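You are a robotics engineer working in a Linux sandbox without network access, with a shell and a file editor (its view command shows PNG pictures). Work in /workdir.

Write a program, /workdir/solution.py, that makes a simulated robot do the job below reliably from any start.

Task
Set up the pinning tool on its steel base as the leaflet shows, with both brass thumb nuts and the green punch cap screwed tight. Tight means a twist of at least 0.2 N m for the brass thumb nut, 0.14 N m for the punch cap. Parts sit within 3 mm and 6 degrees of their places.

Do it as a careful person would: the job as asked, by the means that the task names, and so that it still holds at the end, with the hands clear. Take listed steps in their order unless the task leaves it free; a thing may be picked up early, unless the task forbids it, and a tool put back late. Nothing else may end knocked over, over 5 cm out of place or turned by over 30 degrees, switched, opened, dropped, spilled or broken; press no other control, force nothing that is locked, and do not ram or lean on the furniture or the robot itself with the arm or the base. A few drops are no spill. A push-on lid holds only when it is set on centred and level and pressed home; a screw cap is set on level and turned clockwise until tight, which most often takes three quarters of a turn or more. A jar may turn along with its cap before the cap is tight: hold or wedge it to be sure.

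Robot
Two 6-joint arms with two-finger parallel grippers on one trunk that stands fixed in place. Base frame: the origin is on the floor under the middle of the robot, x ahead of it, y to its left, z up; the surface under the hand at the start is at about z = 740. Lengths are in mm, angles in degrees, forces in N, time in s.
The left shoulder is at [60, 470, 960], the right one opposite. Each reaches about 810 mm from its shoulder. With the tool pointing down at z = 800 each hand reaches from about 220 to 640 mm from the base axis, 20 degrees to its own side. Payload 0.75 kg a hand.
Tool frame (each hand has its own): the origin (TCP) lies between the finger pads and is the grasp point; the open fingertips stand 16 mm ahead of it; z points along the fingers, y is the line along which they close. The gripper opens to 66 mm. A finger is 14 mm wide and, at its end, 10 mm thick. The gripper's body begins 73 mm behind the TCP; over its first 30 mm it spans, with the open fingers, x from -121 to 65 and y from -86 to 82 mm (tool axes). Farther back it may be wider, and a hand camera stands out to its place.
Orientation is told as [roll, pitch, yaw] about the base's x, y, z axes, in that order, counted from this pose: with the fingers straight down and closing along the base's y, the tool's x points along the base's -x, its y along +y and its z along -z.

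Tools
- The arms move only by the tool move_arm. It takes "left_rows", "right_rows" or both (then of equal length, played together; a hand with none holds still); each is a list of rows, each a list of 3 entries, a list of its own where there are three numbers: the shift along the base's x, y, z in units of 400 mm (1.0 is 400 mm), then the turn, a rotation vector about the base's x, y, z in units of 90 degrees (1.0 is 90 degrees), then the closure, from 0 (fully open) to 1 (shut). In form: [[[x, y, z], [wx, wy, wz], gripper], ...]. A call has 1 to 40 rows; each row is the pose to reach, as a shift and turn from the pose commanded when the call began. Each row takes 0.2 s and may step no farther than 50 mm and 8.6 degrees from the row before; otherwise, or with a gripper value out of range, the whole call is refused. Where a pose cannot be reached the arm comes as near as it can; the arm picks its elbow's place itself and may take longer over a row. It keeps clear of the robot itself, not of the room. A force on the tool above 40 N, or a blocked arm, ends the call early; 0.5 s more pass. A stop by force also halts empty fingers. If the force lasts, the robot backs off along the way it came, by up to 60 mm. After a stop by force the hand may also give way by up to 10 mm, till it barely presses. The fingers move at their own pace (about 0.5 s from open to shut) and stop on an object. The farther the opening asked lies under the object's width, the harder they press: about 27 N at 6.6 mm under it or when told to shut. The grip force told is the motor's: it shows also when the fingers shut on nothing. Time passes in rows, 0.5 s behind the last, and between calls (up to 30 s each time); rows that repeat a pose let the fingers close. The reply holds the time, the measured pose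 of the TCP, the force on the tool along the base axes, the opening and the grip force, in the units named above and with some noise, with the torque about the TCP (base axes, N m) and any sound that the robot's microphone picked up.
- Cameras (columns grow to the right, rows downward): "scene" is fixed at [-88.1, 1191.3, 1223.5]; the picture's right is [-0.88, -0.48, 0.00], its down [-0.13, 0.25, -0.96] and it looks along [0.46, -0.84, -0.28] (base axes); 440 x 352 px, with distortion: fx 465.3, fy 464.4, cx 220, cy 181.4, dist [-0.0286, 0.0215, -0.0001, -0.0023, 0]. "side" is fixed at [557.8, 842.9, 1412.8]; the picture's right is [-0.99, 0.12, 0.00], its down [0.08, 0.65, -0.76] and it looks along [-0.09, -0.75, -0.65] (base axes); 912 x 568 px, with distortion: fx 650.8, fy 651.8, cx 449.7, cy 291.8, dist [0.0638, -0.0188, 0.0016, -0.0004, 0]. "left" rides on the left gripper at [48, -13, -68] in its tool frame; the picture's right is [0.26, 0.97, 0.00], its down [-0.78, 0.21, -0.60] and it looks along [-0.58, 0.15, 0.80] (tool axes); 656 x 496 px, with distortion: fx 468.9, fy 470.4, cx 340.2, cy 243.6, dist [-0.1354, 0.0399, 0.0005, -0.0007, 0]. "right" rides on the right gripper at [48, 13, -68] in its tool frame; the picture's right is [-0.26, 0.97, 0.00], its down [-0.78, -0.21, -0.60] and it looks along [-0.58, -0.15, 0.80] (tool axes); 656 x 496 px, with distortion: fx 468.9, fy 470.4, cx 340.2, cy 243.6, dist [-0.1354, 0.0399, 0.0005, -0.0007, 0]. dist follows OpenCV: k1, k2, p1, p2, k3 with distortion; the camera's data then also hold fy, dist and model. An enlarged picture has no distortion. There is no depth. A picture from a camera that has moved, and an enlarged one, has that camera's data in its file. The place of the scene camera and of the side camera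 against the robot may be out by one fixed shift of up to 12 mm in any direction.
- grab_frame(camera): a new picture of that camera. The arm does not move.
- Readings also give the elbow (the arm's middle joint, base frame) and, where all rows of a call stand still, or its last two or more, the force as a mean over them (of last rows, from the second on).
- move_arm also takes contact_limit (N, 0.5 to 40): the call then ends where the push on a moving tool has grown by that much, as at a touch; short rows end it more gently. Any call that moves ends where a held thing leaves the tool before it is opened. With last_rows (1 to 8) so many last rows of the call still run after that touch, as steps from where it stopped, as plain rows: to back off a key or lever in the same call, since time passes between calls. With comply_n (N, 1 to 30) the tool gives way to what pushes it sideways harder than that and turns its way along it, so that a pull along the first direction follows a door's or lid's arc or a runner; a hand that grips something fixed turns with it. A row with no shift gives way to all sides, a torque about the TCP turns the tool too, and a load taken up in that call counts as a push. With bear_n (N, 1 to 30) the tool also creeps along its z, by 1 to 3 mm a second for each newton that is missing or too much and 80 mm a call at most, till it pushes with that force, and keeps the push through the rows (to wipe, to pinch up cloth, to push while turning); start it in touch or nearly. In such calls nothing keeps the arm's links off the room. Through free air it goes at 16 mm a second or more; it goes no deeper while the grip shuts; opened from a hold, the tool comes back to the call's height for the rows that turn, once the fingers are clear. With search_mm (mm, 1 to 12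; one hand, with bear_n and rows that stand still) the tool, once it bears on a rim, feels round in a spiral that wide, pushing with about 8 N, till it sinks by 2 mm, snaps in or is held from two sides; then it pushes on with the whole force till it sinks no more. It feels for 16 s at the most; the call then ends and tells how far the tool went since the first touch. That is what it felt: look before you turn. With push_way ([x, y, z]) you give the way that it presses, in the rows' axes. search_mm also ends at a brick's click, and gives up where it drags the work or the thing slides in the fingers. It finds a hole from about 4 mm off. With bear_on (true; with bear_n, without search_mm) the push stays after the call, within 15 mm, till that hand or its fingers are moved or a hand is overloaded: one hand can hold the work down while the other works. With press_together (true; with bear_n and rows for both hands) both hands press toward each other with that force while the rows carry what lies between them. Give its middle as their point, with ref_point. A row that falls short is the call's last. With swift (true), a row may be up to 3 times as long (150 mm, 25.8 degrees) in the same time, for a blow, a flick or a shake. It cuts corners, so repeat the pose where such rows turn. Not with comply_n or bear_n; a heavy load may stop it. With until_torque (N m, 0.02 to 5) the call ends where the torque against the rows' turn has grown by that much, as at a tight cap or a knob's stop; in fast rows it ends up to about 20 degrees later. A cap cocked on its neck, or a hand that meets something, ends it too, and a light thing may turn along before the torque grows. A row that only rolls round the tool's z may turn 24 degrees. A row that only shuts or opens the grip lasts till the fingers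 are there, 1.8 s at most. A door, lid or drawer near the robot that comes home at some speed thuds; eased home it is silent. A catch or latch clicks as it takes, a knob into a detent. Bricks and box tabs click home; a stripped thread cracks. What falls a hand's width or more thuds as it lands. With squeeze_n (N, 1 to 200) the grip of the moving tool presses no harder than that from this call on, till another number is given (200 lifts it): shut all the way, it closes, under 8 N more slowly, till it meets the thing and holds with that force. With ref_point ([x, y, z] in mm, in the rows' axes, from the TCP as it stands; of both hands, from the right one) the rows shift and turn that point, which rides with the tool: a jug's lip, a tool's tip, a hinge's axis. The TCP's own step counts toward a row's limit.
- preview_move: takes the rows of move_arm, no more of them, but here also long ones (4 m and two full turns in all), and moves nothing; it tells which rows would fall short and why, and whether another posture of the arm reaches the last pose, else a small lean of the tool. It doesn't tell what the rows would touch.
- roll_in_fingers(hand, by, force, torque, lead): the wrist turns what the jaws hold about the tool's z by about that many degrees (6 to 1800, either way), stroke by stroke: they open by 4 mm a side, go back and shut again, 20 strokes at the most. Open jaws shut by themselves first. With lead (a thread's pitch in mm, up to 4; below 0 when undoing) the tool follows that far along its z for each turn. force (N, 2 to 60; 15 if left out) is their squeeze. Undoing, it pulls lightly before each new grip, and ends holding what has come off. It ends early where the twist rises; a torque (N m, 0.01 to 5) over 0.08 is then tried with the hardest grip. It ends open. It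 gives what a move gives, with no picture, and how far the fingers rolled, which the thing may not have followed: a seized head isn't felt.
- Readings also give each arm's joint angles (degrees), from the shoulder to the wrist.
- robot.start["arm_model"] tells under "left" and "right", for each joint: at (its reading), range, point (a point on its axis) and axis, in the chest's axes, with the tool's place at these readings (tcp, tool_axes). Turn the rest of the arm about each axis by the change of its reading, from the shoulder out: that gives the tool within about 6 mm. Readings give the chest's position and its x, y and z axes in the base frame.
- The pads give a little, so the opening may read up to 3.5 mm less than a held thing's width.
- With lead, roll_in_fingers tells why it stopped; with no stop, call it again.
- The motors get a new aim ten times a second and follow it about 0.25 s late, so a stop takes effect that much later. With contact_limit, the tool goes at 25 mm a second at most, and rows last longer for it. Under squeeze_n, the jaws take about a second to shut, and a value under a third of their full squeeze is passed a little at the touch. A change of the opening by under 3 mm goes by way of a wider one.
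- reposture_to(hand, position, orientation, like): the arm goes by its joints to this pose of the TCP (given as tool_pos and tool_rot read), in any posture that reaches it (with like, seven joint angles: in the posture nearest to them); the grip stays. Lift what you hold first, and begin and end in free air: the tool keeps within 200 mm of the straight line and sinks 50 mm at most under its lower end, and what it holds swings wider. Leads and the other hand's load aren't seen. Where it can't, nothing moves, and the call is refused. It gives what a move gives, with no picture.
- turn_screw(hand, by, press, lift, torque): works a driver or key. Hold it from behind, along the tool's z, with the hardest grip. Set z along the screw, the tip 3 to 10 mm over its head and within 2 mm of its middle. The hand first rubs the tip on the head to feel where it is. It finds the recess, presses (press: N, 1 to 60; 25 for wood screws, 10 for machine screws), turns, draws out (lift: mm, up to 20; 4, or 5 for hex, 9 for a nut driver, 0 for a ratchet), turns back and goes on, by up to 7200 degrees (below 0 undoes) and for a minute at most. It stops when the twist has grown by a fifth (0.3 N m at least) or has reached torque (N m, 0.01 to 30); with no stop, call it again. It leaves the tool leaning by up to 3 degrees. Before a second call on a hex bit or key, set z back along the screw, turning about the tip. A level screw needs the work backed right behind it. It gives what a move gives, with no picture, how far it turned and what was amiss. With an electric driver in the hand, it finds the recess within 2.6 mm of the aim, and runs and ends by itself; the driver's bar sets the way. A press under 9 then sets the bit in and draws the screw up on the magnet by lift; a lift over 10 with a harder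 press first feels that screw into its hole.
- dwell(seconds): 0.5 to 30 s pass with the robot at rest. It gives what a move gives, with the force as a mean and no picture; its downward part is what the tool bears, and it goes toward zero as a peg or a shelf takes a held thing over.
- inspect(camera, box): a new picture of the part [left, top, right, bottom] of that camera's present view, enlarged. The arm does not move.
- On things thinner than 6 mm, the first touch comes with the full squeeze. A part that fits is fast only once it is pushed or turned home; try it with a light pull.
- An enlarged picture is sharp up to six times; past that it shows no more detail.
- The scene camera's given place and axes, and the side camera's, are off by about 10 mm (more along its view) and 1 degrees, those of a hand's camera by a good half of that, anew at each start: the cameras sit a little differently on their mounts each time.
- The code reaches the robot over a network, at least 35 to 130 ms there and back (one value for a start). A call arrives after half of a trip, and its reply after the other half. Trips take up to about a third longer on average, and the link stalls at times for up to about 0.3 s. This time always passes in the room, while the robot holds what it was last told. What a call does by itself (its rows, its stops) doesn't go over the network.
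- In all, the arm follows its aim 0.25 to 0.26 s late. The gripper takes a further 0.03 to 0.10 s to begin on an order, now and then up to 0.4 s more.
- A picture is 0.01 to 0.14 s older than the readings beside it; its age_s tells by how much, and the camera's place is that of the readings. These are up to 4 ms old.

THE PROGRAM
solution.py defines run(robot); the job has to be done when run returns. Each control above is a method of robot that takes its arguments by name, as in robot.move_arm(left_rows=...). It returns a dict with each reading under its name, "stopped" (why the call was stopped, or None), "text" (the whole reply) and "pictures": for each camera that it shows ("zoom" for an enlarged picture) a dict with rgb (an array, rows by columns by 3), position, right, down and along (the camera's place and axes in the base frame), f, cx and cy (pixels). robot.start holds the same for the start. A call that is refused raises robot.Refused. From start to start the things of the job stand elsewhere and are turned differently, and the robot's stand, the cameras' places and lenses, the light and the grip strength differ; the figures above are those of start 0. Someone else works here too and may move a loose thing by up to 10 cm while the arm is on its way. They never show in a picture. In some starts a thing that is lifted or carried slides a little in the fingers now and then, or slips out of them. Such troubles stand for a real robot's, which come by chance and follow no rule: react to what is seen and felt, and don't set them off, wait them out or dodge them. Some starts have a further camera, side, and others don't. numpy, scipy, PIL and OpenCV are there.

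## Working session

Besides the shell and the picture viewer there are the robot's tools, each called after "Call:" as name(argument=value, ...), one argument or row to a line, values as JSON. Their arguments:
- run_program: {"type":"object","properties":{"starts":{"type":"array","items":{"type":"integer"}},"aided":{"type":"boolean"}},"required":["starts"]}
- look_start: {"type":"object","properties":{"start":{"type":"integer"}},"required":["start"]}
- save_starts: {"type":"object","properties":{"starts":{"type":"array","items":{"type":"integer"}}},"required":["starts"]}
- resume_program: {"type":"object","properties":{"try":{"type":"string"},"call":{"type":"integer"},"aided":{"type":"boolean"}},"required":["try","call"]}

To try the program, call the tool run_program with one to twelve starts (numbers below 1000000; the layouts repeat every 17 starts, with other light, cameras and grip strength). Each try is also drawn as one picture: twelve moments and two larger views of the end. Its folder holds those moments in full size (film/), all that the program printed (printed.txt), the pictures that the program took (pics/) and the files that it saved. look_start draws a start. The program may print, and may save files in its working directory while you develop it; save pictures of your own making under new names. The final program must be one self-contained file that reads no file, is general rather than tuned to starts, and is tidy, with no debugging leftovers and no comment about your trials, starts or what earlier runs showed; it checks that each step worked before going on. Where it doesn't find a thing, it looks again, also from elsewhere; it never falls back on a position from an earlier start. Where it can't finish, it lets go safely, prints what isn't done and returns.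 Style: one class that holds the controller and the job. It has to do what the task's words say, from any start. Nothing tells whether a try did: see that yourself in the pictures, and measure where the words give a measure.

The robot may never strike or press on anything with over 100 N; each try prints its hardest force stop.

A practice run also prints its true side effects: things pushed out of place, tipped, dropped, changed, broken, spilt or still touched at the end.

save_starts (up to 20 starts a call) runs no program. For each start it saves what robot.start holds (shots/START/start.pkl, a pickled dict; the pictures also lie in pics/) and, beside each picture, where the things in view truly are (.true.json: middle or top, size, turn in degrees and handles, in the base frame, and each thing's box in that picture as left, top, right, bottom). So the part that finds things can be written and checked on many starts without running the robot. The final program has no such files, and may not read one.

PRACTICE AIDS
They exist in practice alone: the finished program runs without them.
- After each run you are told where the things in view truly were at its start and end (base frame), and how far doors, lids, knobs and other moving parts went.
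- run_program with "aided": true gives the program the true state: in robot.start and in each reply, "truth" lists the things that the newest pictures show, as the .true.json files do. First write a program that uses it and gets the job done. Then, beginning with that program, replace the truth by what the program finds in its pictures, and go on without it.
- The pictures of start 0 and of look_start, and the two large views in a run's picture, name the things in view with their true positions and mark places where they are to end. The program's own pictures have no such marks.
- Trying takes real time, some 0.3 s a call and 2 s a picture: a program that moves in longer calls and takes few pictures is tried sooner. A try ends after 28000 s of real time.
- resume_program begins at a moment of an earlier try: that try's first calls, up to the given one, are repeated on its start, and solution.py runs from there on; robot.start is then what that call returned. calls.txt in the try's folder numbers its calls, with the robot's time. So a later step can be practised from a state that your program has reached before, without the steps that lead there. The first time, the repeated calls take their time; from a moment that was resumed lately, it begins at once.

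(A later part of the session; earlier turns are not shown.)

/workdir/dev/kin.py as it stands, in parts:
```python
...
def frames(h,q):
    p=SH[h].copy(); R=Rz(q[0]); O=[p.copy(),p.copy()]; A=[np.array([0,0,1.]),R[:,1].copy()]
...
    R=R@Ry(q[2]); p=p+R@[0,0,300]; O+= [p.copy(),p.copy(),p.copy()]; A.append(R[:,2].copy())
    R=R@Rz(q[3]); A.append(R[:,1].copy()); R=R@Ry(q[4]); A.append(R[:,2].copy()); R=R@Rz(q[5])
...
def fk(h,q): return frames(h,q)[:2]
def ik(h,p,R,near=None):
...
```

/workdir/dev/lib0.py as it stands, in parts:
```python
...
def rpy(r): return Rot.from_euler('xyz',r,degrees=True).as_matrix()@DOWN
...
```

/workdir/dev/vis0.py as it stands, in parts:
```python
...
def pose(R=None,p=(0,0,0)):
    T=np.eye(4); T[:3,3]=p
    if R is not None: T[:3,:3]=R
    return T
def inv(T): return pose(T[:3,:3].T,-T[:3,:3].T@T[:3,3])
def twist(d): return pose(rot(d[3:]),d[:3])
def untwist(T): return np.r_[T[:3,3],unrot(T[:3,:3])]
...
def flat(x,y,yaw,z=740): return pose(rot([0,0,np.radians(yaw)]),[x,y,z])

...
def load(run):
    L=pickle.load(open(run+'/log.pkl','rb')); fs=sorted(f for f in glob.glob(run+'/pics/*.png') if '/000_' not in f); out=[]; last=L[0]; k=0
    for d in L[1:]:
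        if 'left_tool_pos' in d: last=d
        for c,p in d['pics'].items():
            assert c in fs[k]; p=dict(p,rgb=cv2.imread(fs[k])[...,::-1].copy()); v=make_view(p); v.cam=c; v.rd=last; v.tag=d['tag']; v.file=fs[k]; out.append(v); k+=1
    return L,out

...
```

View /workdir/v/a.png

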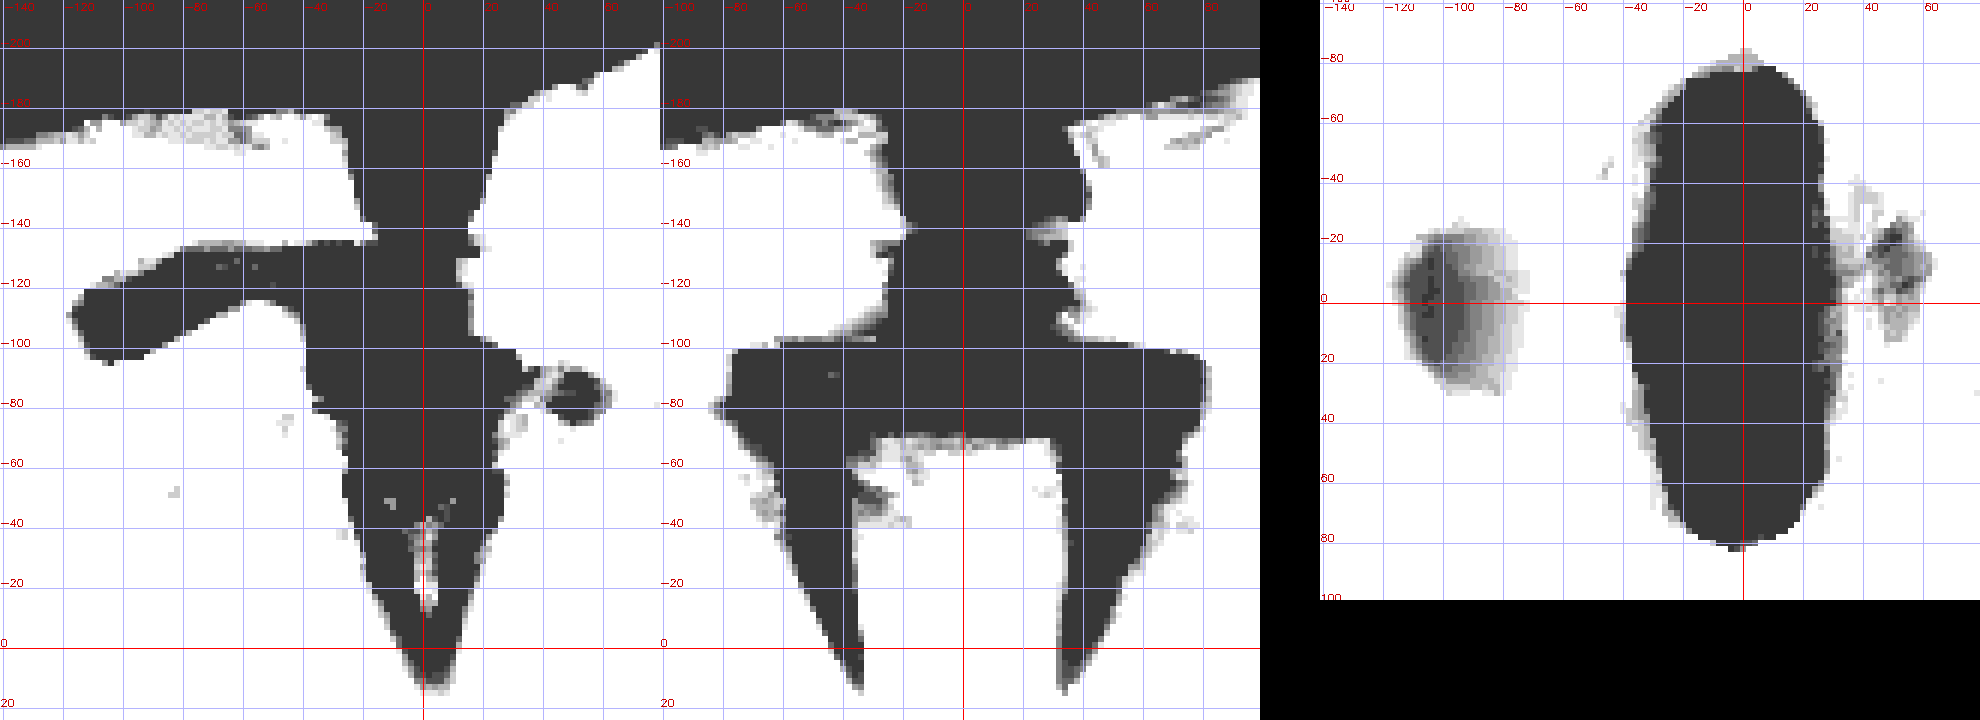

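View /workdir/v/b.png

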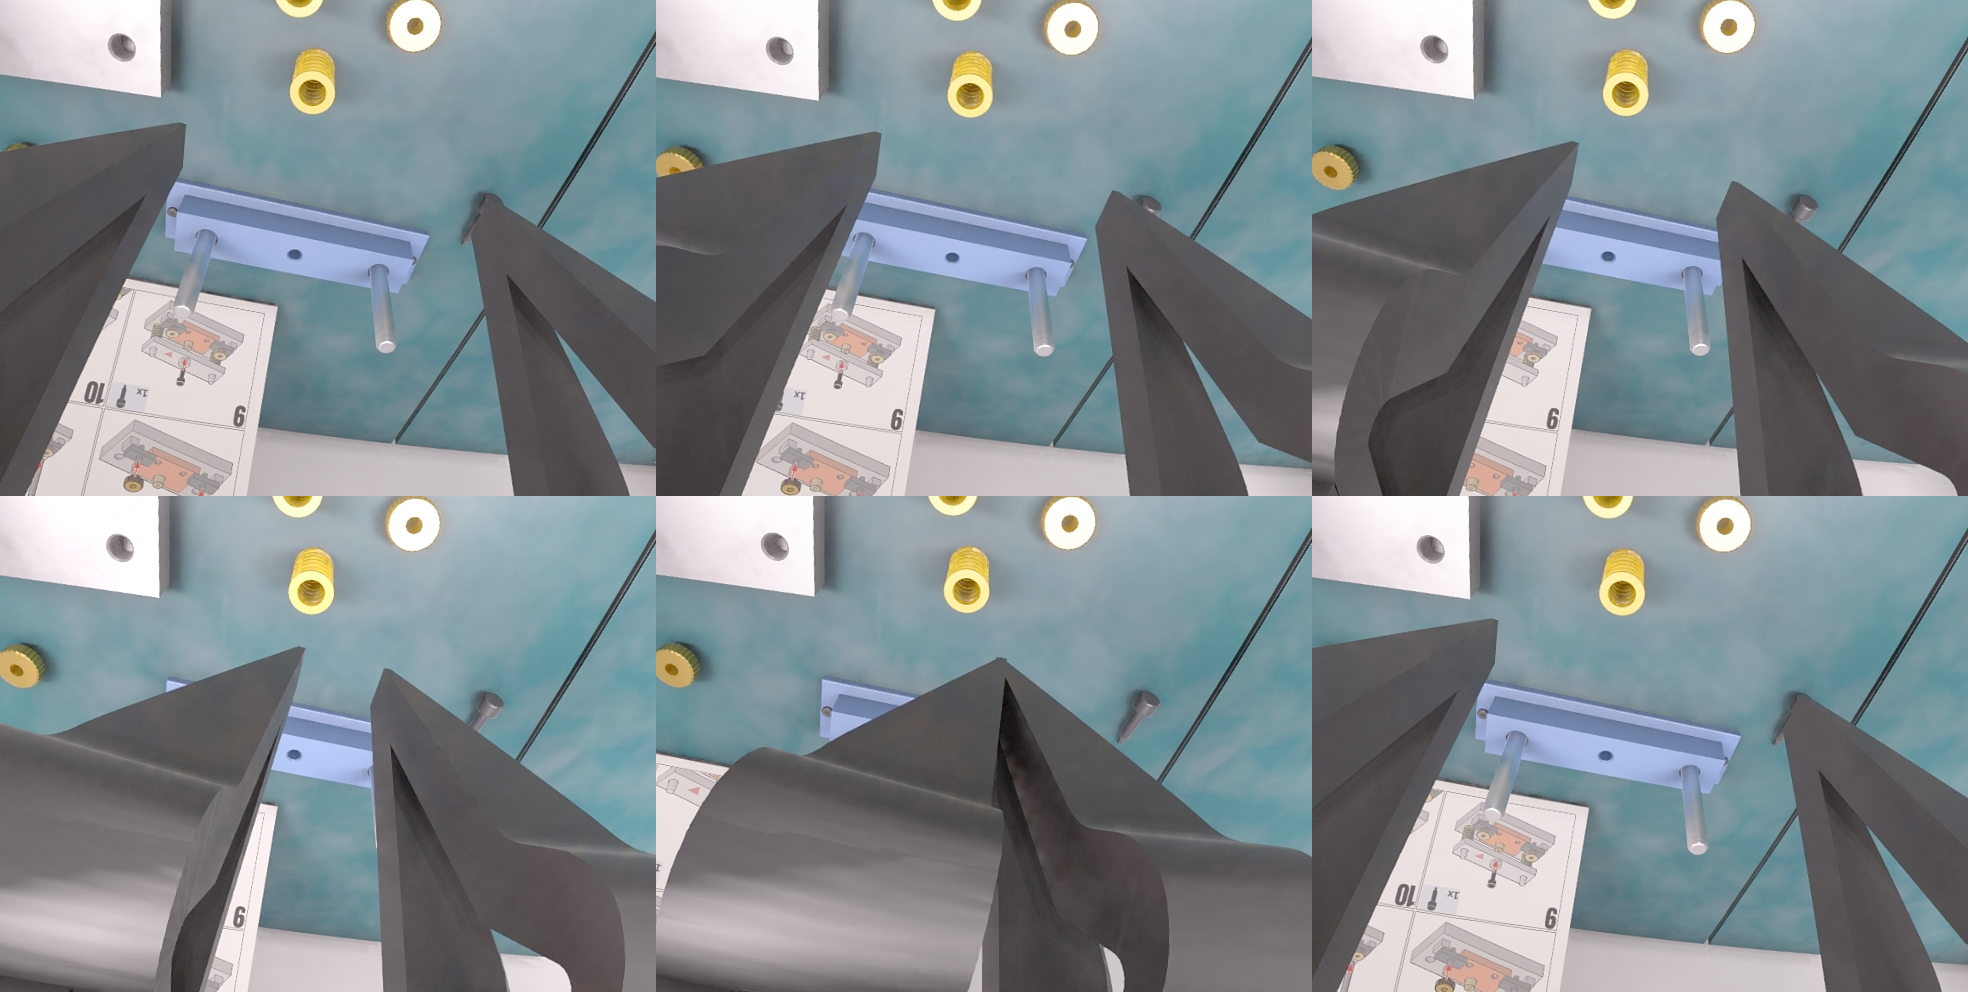

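```bash
cd /workdir
cat > dev/t5.py <<'E'
import sys; sys.path.insert(0,'dev')
from vis0 import *
import kin
from lib0 import rpy
from scipy.optimize import least_squares
np.set_printoptions(precision=2,suppress=True,linewidth=170)
out=pickle.load(open('dev/basefit.pkl','rb'))
def grav(q):
    p,R,O,A=kin.frames('left',q)
    cs=[(O[1]+O[2])/2,O[2]+(O[3]-O[2])*.55,O[3]+R[:,2]*90-R[:,0]*12]; ms=[0.8,1.1,1.0]
    tq=np.zeros(6)
    for j in range(6):
        for c,m,first in zip(cs,ms,(1,2,5)):
            if j<=first: tq[j]+=A[j]@np.cross((c-O[j])/1000,[0,0,-9.8*m])
    return tq
a=np.array([-.577,.1526,.8023]); a/=np.linalg.norm(a); r_=np.array([.2558,.9667,0]); r_-=a*(a@r_); r_/=np.linalg.norm(r_)
M=pose(np.c_[r_,np.cross(a,r_),a],[47.5,-12.6,-67.9])
for s in (9,10):
    D=[o for o in out if o[3]==s]; B0=pickle.load(open(f'dev/basefit{s}.pkl','rb'))[0]
    TT=[o[0]@inv(M) for o in D]
    Q=np.array([kin.ik('left',T[:3,3],T[:3,:3]) for T in TT]); S=np.sign(np.diff(Q,axis=0,prepend=Q[:1]))
    print('pic-vs-reading',np.array([untwist(inv(pose(rpy(o[2]['left_tool_rot']),o[2]['left_tool_pos']))@T)*[1,1,1,57,57,57] for o,T in zip(D,TT)]).std(0))
    G=[grav(q) for q in Q]
    def pred(x,i):
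        q=Q[i]+x[:6]+np.r_[0,x[15:20]*G[i][1:]]+x[20:26]*S[i]+x[26:32]*(Q[i]-Q.mean(0))/57+x[32:38]*np.sign(G[i])
        p,R=kin.fk('left',q)
        return pose(R,p)@M@twist(np.r_[x[6:9],np.radians(x[9:12])]), B0@flat(x[12],x[13],x[14],0)
    def res(x,raw=False):
        o=[]
        for i,d in enumerate(D):
            Tc,B=pred(x,i); f=d[1]
            e=untwist(inv(f.C)@inv(Tc)@B)
            if raw: o.append(np.r_[e[:3],np.degrees(e[3:])]); continue
            o+=list(e/np.r_[.3,.3,.5,[np.radians(.15)]*3])
        if raw: return np.array(o)
        return np.r_[o,x/prior]
    z=1e-3
    for name,ex in (('off',[z]*23),('grav',[1]*5+[z]*18),('back',[z]*5+[.5]*6+[z]*12),('gain',[z]*11+[1]*6+[z]*6),('sgn',[z]*17+[1]*6),('all',[1]*5+[.5]*6+[1]*12)):
        prior=np.r_[[3]*6,[5]*3,[1]*3,.3,.3,.3,ex]
        r=least_squares(res,np.zeros(38),x_scale=prior); e=res(r.x,True)
        print(s,name,r.x[:12],r.x[15:][np.array(ex)>z],'\n      rms',e.std(0),round(r.cost))
E
python3 dev/t5.py
```

```text
pic-vs-reading [0.43 0.3  0.21 0.06 0.08 0.07]
9 off [-0.85 -0.1   0.24  2.06 -0.64 -1.43  0.73 -0.24 -4.93 -0.1   0.26 -0.03] [] 
      rms [0.28 0.23 0.27 0.12 0.06 0.07] 38
9 grav [-0.85 -0.2   0.29  2.06 -0.64 -1.43  0.73 -0.27 -4.91 -0.09  0.26 -0.04] [ 0.01 -0.01 -0.01  0.07  0.27] 
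      rms [0.27 0.23 0.25 0.12 0.06 0.07] 37
9 back [-0.85 -0.11  0.24  2.06 -0.63 -1.41  0.75 -0.29 -4.88 -0.1   0.26 -0.04] [-0.   -0.   -0.02 -0.01 -0.02 -0.03] 
      rms [0.27 0.23 0.26 0.12 0.06 0.06] 36
9 gain [-0.85 -0.02  0.24  2.07 -0.72 -1.43  0.73  0.11 -5.6  -0.1   0.26 -0.04] [-0.25 -0.27 -0.32 -0.06 -0.28 -0.03] 
      rms [0.27 0.18 0.24 0.12 0.06 0.07] 33
9 sgn [-0.85 -0.1   0.21  2.06 -0.62 -1.43  0.73 -0.32 -4.81 -0.1   0.26 -0.04] [-0.   -0.01  0.02  0.01  0.    0.01] 
      rms [0.27 0.23 0.27 0.12 0.06 0.07] 37
9 all [-0.86 -0.52 -0.17  2.06 -0.63 -1.45  0.79 -0.25 -5.23 -0.05  0.27 -0.03] [ 0.06  0.07 -0.61 -0.53  0.25 -0.01 -0.01 -0.01 -0.03 -0.   -0.03 -0.11 -0.35 -0.1  -0.23 -0.41  0.01 -0.   -0.06 -0.02  0.04 -0.01  0.  ] 
      rms [0.23 0.16 0.27 0.11 0.06 0.06] 29Traceback (most recent call last):
  File "/workdir/dev/t5.py", line 21, in <module>
    Q=np.array([kin.ik('left',T[:3,3],T[:3,:3]) for T in TT]); S=np.sign(np.diff(Q,axis=0,prepend=Q[:1]))
ValueError: setting an array element with a sequence. The requested array has an inhomogeneous shape after 1 dimensions. The detected shape was (25,) + inhomogeneous part.
```

```bash
cd /workdir; ls; ls dev runs; wc -l dev/*.py
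```

```text
dev
pics
runs
shots
solution.py
start0
v
dev:
__pycache__
basefit.pkl
basefit10.pkl
basefit9.pkl
fitkin.py
geo.py
kin.py
layouts.py
lib0.py
mont.py
plot.py
t1.py
t2.py
t3.py
t4.py
t5.py
t6.py
t7.py
t8.py
vis0.py

runs:
002_start9
003_start10
003_start9
004_start9
005_start9
   38 dev/fitkin.py
   23 dev/geo.py
   25 dev/kin.py
   14 dev/layouts.py
   48 dev/lib0.py
   12 dev/mont.py
   19 dev/plot.py
   12 dev/t1.py
   20 dev/t2.py
   16 dev/t3.py
   14 dev/t4.py
   41 dev/t5.py
   13 dev/t6.py
   13 dev/t7.py
   33 dev/t8.py
  148 dev/vis0.py
  489 total
```

```bash
cd /workdir; cat dev/lib0.py dev/kin.py; cat dev/vis0.py
```

```text
import numpy as np, pickle
from scipy.spatial.transform import Rotation as Rot
DOWN=np.diag([-1.,1,-1])
def rpy(r): return Rot.from_euler('xyz',r,degrees=True).as_matrix()@DOWN
def rv(v): return Rot.from_rotvec(np.radians(v)).as_matrix()
def lg(R): return np.degrees(Rot.from_matrix(R).as_rotvec())
def tool(yaw,tilt=0,roll=0):
    # tilt>0: fingers lean away from camera side (outward at yaw 0)
    return rv([0,0,yaw])@rv([0,-tilt,0])@rv([roll,0,0])@DOWN
class Bot:
    def __init__(s,robot):
        s.r=robot; s.last=robot.start; s.log=[]; s.n=0
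        s.cmd={h:[np.array(robot.start[h+'_tool_pos'],float),rpy(robot.start[h+'_tool_rot'])] for h in('left','right')}
        s.g={'left':0.,'right':0.}
        s.rec('start',robot.start,{})
    def rec(s,name,rep,kw):
        d={k:v for k,v in rep.items() if k not in('pictures',)}
        d['pics']={c:{k:v for k,v in p.items() if k!='rgb'} for c,p in rep.get('pictures',{}).items()}
        d['name']=name; d['n']=s.n; d['cmd']={h:(v[0].copy(),v[1].copy()) for h,v in s.cmd.items()}; d['kw']={k:v for k,v in kw.items() if 'rows' not in k}; d['tag']=getattr(s,'tag','')
        s.log.append(d)
    def call(s,name,**kw):
        rep=getattr(s.r,name)(**kw); s.n+=1
        if 'left_tool_pos' in rep: s.last=rep
        s.rec(name,rep,kw)
        return rep
    def pose(s,h): return np.array(s.last[h+'_tool_pos']),rpy(s.last[h+'_tool_rot'])
    def rows(s,h,poses,g=None,**kw):
        if g is not None: s.g[h]=g
        rep=None
        for i in range(0,len(poses),40):
            p0,R0=s.cmd[h]
            ch=poses[i:i+40]
            rows=[[((p-p0)/400).tolist(),(lg(R@R0.T)/90).tolist(),s.g[h]] for p,R in ch]
            s.cmd[h]=[ch[-1][0].copy(),ch[-1][1].copy()]
            rep=s.call('move_arm',**{h+'_rows':rows},**kw)
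            if rep['stopped']: print('STOP',rep['stopped']); break
        return rep
    def line(s,h,p,R,step=40,rstep=8,frm=None):
        p0,R0=frm or s.cmd[h]; p=np.array(p,float); w=lg(R@R0.T)
        n=max(1,int(np.ceil(max(np.linalg.norm(p-p0)/step,np.linalg.norm(w)/rstep))))
        return [(p0+(p-p0)*k/n,rv(w*k/n)@R0) for k in range(1,n+1)]
    def go(s,h,p,R=None,hold=0,step=40,g=None,**kw):
        if R is None: R=s.cmd[h][1]
        L=s.line(h,p,R,step); return s.rows(h,L+[L[-1]]*hold,g=g,**kw)
    def show(s,h,msg=''):
        p,R=s.pose(h); c=s.cmd[h]
        print(s.n,msg,'t',s.last['t'],'p',p,'err',np.round(p-c[0],1),np.round(lg(R@c[1].T),1),'q',s.last[h+'_joint angles'],'F',s.last[h+'_ft_force'],'T',s.last[h+'_wrist_torque'],'w',s.last[h+'_width'])
    def save(s): pickle.dump(s.log,open('log.pkl','wb'))
import numpy as np
from lib0 import *
SH={'left':np.array([60,470,960.]),'right':np.array([60,-470,960.])}
def Ry(a): a=np.radians(a); c,s=np.cos(a),np.sin(a); return np.array([[c,0,s],[0,1,0],[-s,0,c]])
def Rz(a): a=np.radians(a); c,s=np.cos(a),np.sin(a); return np.array([[c,-s,0],[s,c,0],[0,0,1]])
# internal joints: q0 about +z, q3,q5 about +z local (same for both arms)
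def toq(h,j):
    s=-1 if h=='left' else 1
    return np.array([s*j[0],j[1],j[3],s*j[4],j[5],s*j[6]])
def frames(h,q):
    p=SH[h].copy(); R=Rz(q[0]); O=[p.copy(),p.copy()]; A=[np.array([0,0,1.]),R[:,1].copy()]
    R=R@Ry(q[1]); p=p+R@[59.55,0,300]; O.append(p.copy()); A.append(R[:,1].copy())
    R=R@Ry(q[2]); p=p+R@[0,0,300]; O+= [p.copy(),p.copy(),p.copy()]; A.append(R[:,2].copy())
    R=R@Rz(q[3]); A.append(R[:,1].copy()); R=R@Ry(q[4]); A.append(R[:,2].copy()); R=R@Rz(q[5])
    return p+R[:,2]*199.74,R,np.array(O),np.array(A)
def fk(h,q): return frames(h,q)[:2]
def ik(h,p,R,near=None):
    w=p-R[:,2]*199.74-SH[h]; q0=np.degrees(np.arctan2(w[1],w[0])); r=np.hypot(w[0],w[1]); d=np.hypot(r,w[2]); L1=np.hypot(59.55,300)
    c=(d*d-L1*L1-300**2)/(2*L1*300)
    if abs(c)>1: return None
    e=np.arccos(c); a=np.arctan2(r,w[2])-np.arctan2(300*np.sin(e),L1+300*np.cos(e)); off=np.degrees(np.arctan2(59.55,300))
    q1=np.degrees(a)-off; q2=np.degrees(e)+off
    M=(Rz(q0)@Ry(q1+q2)).T@R
    q4=np.degrees(np.arccos(np.clip(M[2,2],-1,1))); q3=np.degrees(np.arctan2(M[1,2],M[0,2])); q5=np.degrees(np.arctan2(M[2,1],-M[2,0]))
    return np.array([q0,q1,q2,q3,q4,q5])
import numpy as np, cv2, json, glob, pickle
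from types import SimpleNamespace as NS
def rot(v): return cv2.Rodrigues(np.asarray(v,float).reshape(3))[0]
def unrot(R): return cv2.Rodrigues(np.ascontiguousarray(R))[0].ravel()
def pose(R=None,p=(0,0,0)):
    T=np.eye(4); T[:3,3]=p
    if R is not None: T[:3,:3]=R
    return T
def inv(T): return pose(T[:3,:3].T,-T[:3,:3].T@T[:3,3])
def twist(d): return pose(rot(d[3:]),d[:3])
def untwist(T): return np.r_[T[:3,3],unrot(T[:3,:3])]
def apply(T,P): return P@T[:3,:3].T+T[:3,3]
def flat(x,y,yaw,z=740): return pose(rot([0,0,np.radians(yaw)]),[x,y,z])

def shape(boxes=(),revs=(),rings=(),lines=(),step=3.0):
    rows=[]
    def line(a,b,n1,n2):
        a,b=np.array(a,float),np.array(b,float); L=np.linalg.norm(b-a); k=max(2,int(round(L/step)))
        for s in (np.arange(k)+.5)/k: rows.append([*(a+s*(b-a)),*((b-a)/L),*n1,*n2])
    def circle(x,y,r,z,n1,n2):
        k=max(16,int(round(r*6.3/step*1.5/4))*4)
        for a in (np.arange(k)+.5)*2*np.pi/k:
            c,s=np.cos(a),np.sin(a); rows.append([x+r*c,y+r*s,z,-s,c,0,n1[0]*c,n1[0]*s,n1[1],n2[0]*c,n2[0]*s,n2[1]])
    E=np.eye(3); cones=[]; solids=[]
    for x,y,lx,ly,z0,z1 in boxes:
        c=np.array([x,y,(z0+z1)/2]); h=np.array([lx,ly,z1-z0])/2
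        for i in range(3):
            j,k=(i+1)%3,(i+2)%3
            for a in(-1,1):
                for b in(-1,1):
                    m=c+a*h[j]*E[j]+b*h[k]*E[k]; line(m-h[i]*E[i],m+h[i]*E[i],a*E[j],b*E[k])
        solids.append((0,*c,*h))
    for x,y,prof in revs:
        pr=np.array([(0,prof[0][1]),*prof,(0,prof[-1][1])],float); d=np.diff(pr,axis=0); n=np.c_[d[:,1],-d[:,0]]/np.linalg.norm(d,axis=1)[:,None]
        for i in range(1,len(pr)-1):
            circle(x,y,*pr[i],n[i-1],n[i])
            if d[i,1]>.5:
                solids.append((1,x,y,pr[i,1]+d[i,1]/2,min(pr[i,0],pr[i+1,0]),0,d[i,1]/2))
                k=int(round(d[i,1]/step*1.5))
                for s in (np.arange(k)+.5)/max(k,1): cones.append([x,y,*(pr[i]+s*d[i]),*n[i]])
    for x,y,r,z,up in rings: circle(x,y,r,z,(0,up),(0,up))
    for a,b,n in lines: line(a,b,n,n)
    return NS(rows=np.array(rows),cones=np.array(cones).reshape(-1,6),solids=np.array(solids))

def hidden(solids,eye,P,shrink=.25):
    d=(P-eye)[:,None,:]; d=np.where(np.abs(d)<1e-9,1e-9,d); o=eye-solids[:,1:4]; h=solids[:,4:7]-shrink
    a,b=(-h-o)/d,(h-o)/d; lo,hi=np.minimum(a,b),np.maximum(a,b)
    A=d[...,0]**2+d[...,1]**2; B=d[...,0]*o[:,0]+d[...,1]*o[:,1]; D=B*B-A*(o[:,0]**2+o[:,1]**2-h[:,0]**2); r=np.sqrt(np.maximum(D,0))
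    cyl=solids[:,0]>0
    l=np.maximum(lo[...,2],np.where(cyl,(-B-r)/A,lo[...,:2].max(-1))); u=np.minimum(hi[...,2],np.where(cyl,(-B+r)/A,hi[...,:2].min(-1)))
    return ((l<u)&(u>0)&(l<1)).any(1)

def outline(sh,eye,keep=None):
    R=sh.rows; v=eye-R[:,:3]; v/=np.linalg.norm(v,axis=1)[:,None]
    ok=((v*R[:,6:9]).sum(1)>.03)|((v*R[:,9:12]).sum(1)>.03)
    P,T=[R[:,:3]],[R[:,3:6]]; O=[ok]
    if len(sh.cones):
        x,y,r,z,nr,nz=sh.cones.T; dx,dy=eye[0]-x,eye[1]-y
        c=(r-nz*(eye[2]-z)/nr)/np.hypot(dx,dy)
        for s in(-1,1):
            a=np.arctan2(dy,dx)+s*np.arccos(np.clip(c,-1,1))
            P.append(np.c_[x+r*np.cos(a),y+r*np.sin(a),z]); T.append(np.c_[-nz*np.cos(a),-nz*np.sin(a),nr]); O.append(np.abs(c)<.95)
    P,T,O=np.vstack(P),np.vstack(T),np.concatenate(O)
    if keep is None: keep=O&~hidden(sh.solids,eye,P)
    return P[keep],T[keep],keep

def project(v,X):
    z=np.maximum(X[:,2:],1.); x=X[:,:2]/z; k1,k2,p1,p2,_=v.dist
    r2=np.minimum((x*x).sum(1),2.); g=1+k1*r2+k2*r2*r2; a,b=x[:,0],x[:,1]
    return np.c_[v.f*(a*g+2*p1*a*b+p2*(r2+2*a*a))+v.cx,v.fy*(b*g+p1*(r2+2*b*b)+2*p2*a*b)+v.cy]

def make_view(pic):
    v=NS(f=pic['f'],fy=pic.get('fy',pic['f']),cx=pic['cx'],cy=pic['cy'],dist=np.array(pic.get('dist',[0]*5),float),rgb=pic['rgb'])
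    R=np.array([pic['right'],pic['down'],pic['along']],float).T; U,_,V=np.linalg.svd(R); v.T=pose(U@V,pic['position'])
    im=cv2.GaussianBlur(pic['rgb'].astype(np.float32),(0,0),.8)
    gx,gy=cv2.Scharr(im,-1,1,0)/32,cv2.Scharr(im,-1,0,1)/32
    s=1/(cv2.GaussianBlur(im.mean(2),(0,0),8)+40)**2
    v.J=np.dstack([(gx*gx).sum(2)*s,(gx*gy).sum(2)*s,(gy*gy).sum(2)*s]); v.block=np.zeros(im.shape[:2],np.uint8)
    return v
def strength(v,uv,n):
    J=cv2.remap(v.J,uv[...,0].astype(np.float32),uv[...,1].astype(np.float32),cv2.INTER_CUBIC,borderMode=cv2.BORDER_CONSTANT)
    a,b=n[:,:1],n[:,1:]
    al=J[...,0]*a*a+2*J[...,1]*a*b+J[...,2]*b*b
    return np.sqrt(np.maximum(al-2*(J[...,0]+J[...,2]-al),0))
def visible(v,sh,C):
    P,T,keep=outline(sh,inv(C)[:3,3]); X=apply(C,P); uv=project(v,X); t=project(v,apply(C,P+.2*T))-uv
    L=np.linalg.norm(t,axis=1)+1e-9; n=np.c_[t[:,1],-t[:,0]]/L[:,None]
    H,W=v.block.shape; i=np.round(uv).astype(int); ok=(i[:,0]>2)&(i[:,0]<W-3)&(i[:,1]>2)&(i[:,1]<H-3)&(X[:,2]>20)
    ok[ok]=v.block[i[ok,1],i[ok,0]]==0
    keep=keep.copy(); keep[keep]=ok
    return P[ok],uv[ok],n[ok],keep
def peaks(v,uv,n,reach,K=4):
    s=np.arange(-reach-1,reach+1.01,.5); e=strength(v,uv[:,None]+s[None,:,None]*n[:,None],n)
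    m=e[:,1:-1]; top=np.where((m>e[:,:-2])&(m>=e[:,2:]),m,0); k=np.argsort(-top,1)[:,:K]; g=lambda a:np.take_along_axis(a,k,1)
    a,b,c=g(e[:,:-2]),g(m),g(e[:,2:])
    off=s[1:-1][k]+.25*(a-c)/np.minimum(a-2*b+c,-1e-9)*(g(top)>0)
    return off,np.clip((g(top)-.012)/.05,0,1)
def jac(v,C,P,n):
    X=apply(C,P); base=project(v,X)
    G=np.stack([((project(v,X+.05*e)-base)*n).sum(1)/.05 for e in np.eye(3)],1)@C[:3,:3]
    return np.c_[G,np.cross(P,G)]
def fit(v,sh,C,sig,reaches=(12,6,3,2)):
    """C part->camera; sig prior sigmas in part frame."""
    C0=C; W0=np.diag(1/np.asarray(sig,float)**2)
    for reach in reaches:
        P,uv,n,keep=visible(v,sh,C)
        if len(P)<12: return None
        off,q=peaks(v,uv,n,reach); J=jac(v,C,P,n); d=np.zeros(6); d0=untwist(inv(C0)@C)
        for s in np.geomspace(reach*.6,max(reach*.25,.6),6):
            r=off-(J@d)[:,None]; w=q*np.exp(-.5*(r/s)**2); w/=w.sum(1,keepdims=True)+.25
            ws=w.sum(1)/s**2*.3; t=(w*off).sum(1)/(w.sum(1)+1e-9)
            d=np.linalg.solve((J.T*ws)@J+W0,J.T@(ws*t)-W0@d0)
        C=C@twist(d)
    r=off-(J@d)[:,None]; score=(q*np.exp(-.5*(r/.8)**2)).max(1)
    return NS(C=C,score=score.mean(),n=len(P),P=P,nrm=n,meas=(uv*n).sum(1)+t,w=w.sum(1),keep=keep,info=(J.T*ws)@J,res=t-J@d)
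def slide(v,sh,C,win,step=2):
    P,uv,n,_=visible(v,sh,C)
    if len(P)<12: return 0,C
    k=max(1,len(P)//150); uv,n=uv[::k],n[::k]
    g=np.arange(-win,win+1,step); sft=np.stack(np.meshgrid(g,g),-1).reshape(-1,2)
    e=np.clip(strength(v,uv[:,None]+sft[None],n)/.08,0,1).mean(0); b=sft[e.argmax()]
    z=apply(C,P)[:,2].mean(); R=rot([-b[1]/v.f,b[0]/v.f,0])
    return e.max(),pose(R)@C
def draw(v,items,scale=1,crop=None):
    im=cv2.resize(v.rgb[...,::-1],None,fx=scale,fy=scale,interpolation=cv2.INTER_CUBIC).copy(); U=[]
    for sh,C,*col in items:
        P,uv,n,_=visible(v,sh,C); U.append(uv)
        for u in uv: cv2.circle(im,tuple(np.round(((u+.5)*scale-.5)*8).astype(int).tolist()),8,col[0] if col else (0,255,0),-1,cv2.LINE_AA,3)
    if crop:
        U=np.vstack(U)*scale; c=(U.min(0)+U.max(0))/2; im=cv2.getRectSubPix(im,crop,tuple(map(float,c)))
    return im
def grid(ims,cols,out):
    h=max(i.shape[0] for i in ims); w=max(i.shape[1] for i in ims); W=np.zeros((h*((len(ims)+cols-1)//cols),w*cols,3),np.uint8)
    for k,i in enumerate(ims): W[k//cols*h:k//cols*h+i.shape[0],k%cols*w:k%cols*w+i.shape[1]]=i
    cv2.imwrite(out,W)
def load(run):
    L=pickle.load(open(run+'/log.pkl','rb')); fs=sorted(f for f in glob.glob(run+'/pics/*.png') if '/000_' not in f); out=[]; last=L[0]; k=0
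    for d in L[1:]:
        if 'left_tool_pos' in d: last=d
        for c,p in d['pics'].items():
            assert c in fs[k]; p=dict(p,rgb=cv2.imread(fs[k])[...,::-1].copy()); v=make_view(p); v.cam=c; v.rd=last; v.tag=d['tag']; v.file=fs[k]; out.append(v); k+=1
    return L,out

G_BASE=dict(L=176,W=92,H=20,hx=68,hy=22,hr=7.2,sx=56,sy=-22,sr=3.9,sh=55,st=3,sk=56,dx=22,dy=-18,dr=4,dh=27.5,dt=2.4,dk=30,bx=75,by=-22,bl=14,bw=24,bh=32)
def base_shape(g=None):
    g=NS(**(g or G_BASE))
    return shape([(0,0,g.L,g.W,0,g.H)]+[(s*g.bx,g.by,g.bl,g.bw,g.H,g.bh) for s in(-1,1)],
      [(s*g.sx,g.sy,[(g.sr,g.H),(g.sr,g.sh),(g.st,g.sk)]) for s in(-1,1)]+[(s*g.dx,g.dy,[(g.dr,g.H),(g.dr,g.dh),(g.dt,g.dk)]) for s in(-1,1)],[(s*g.hx,g.hy,g.hr,g.H,1) for s in(-1,1)])
```

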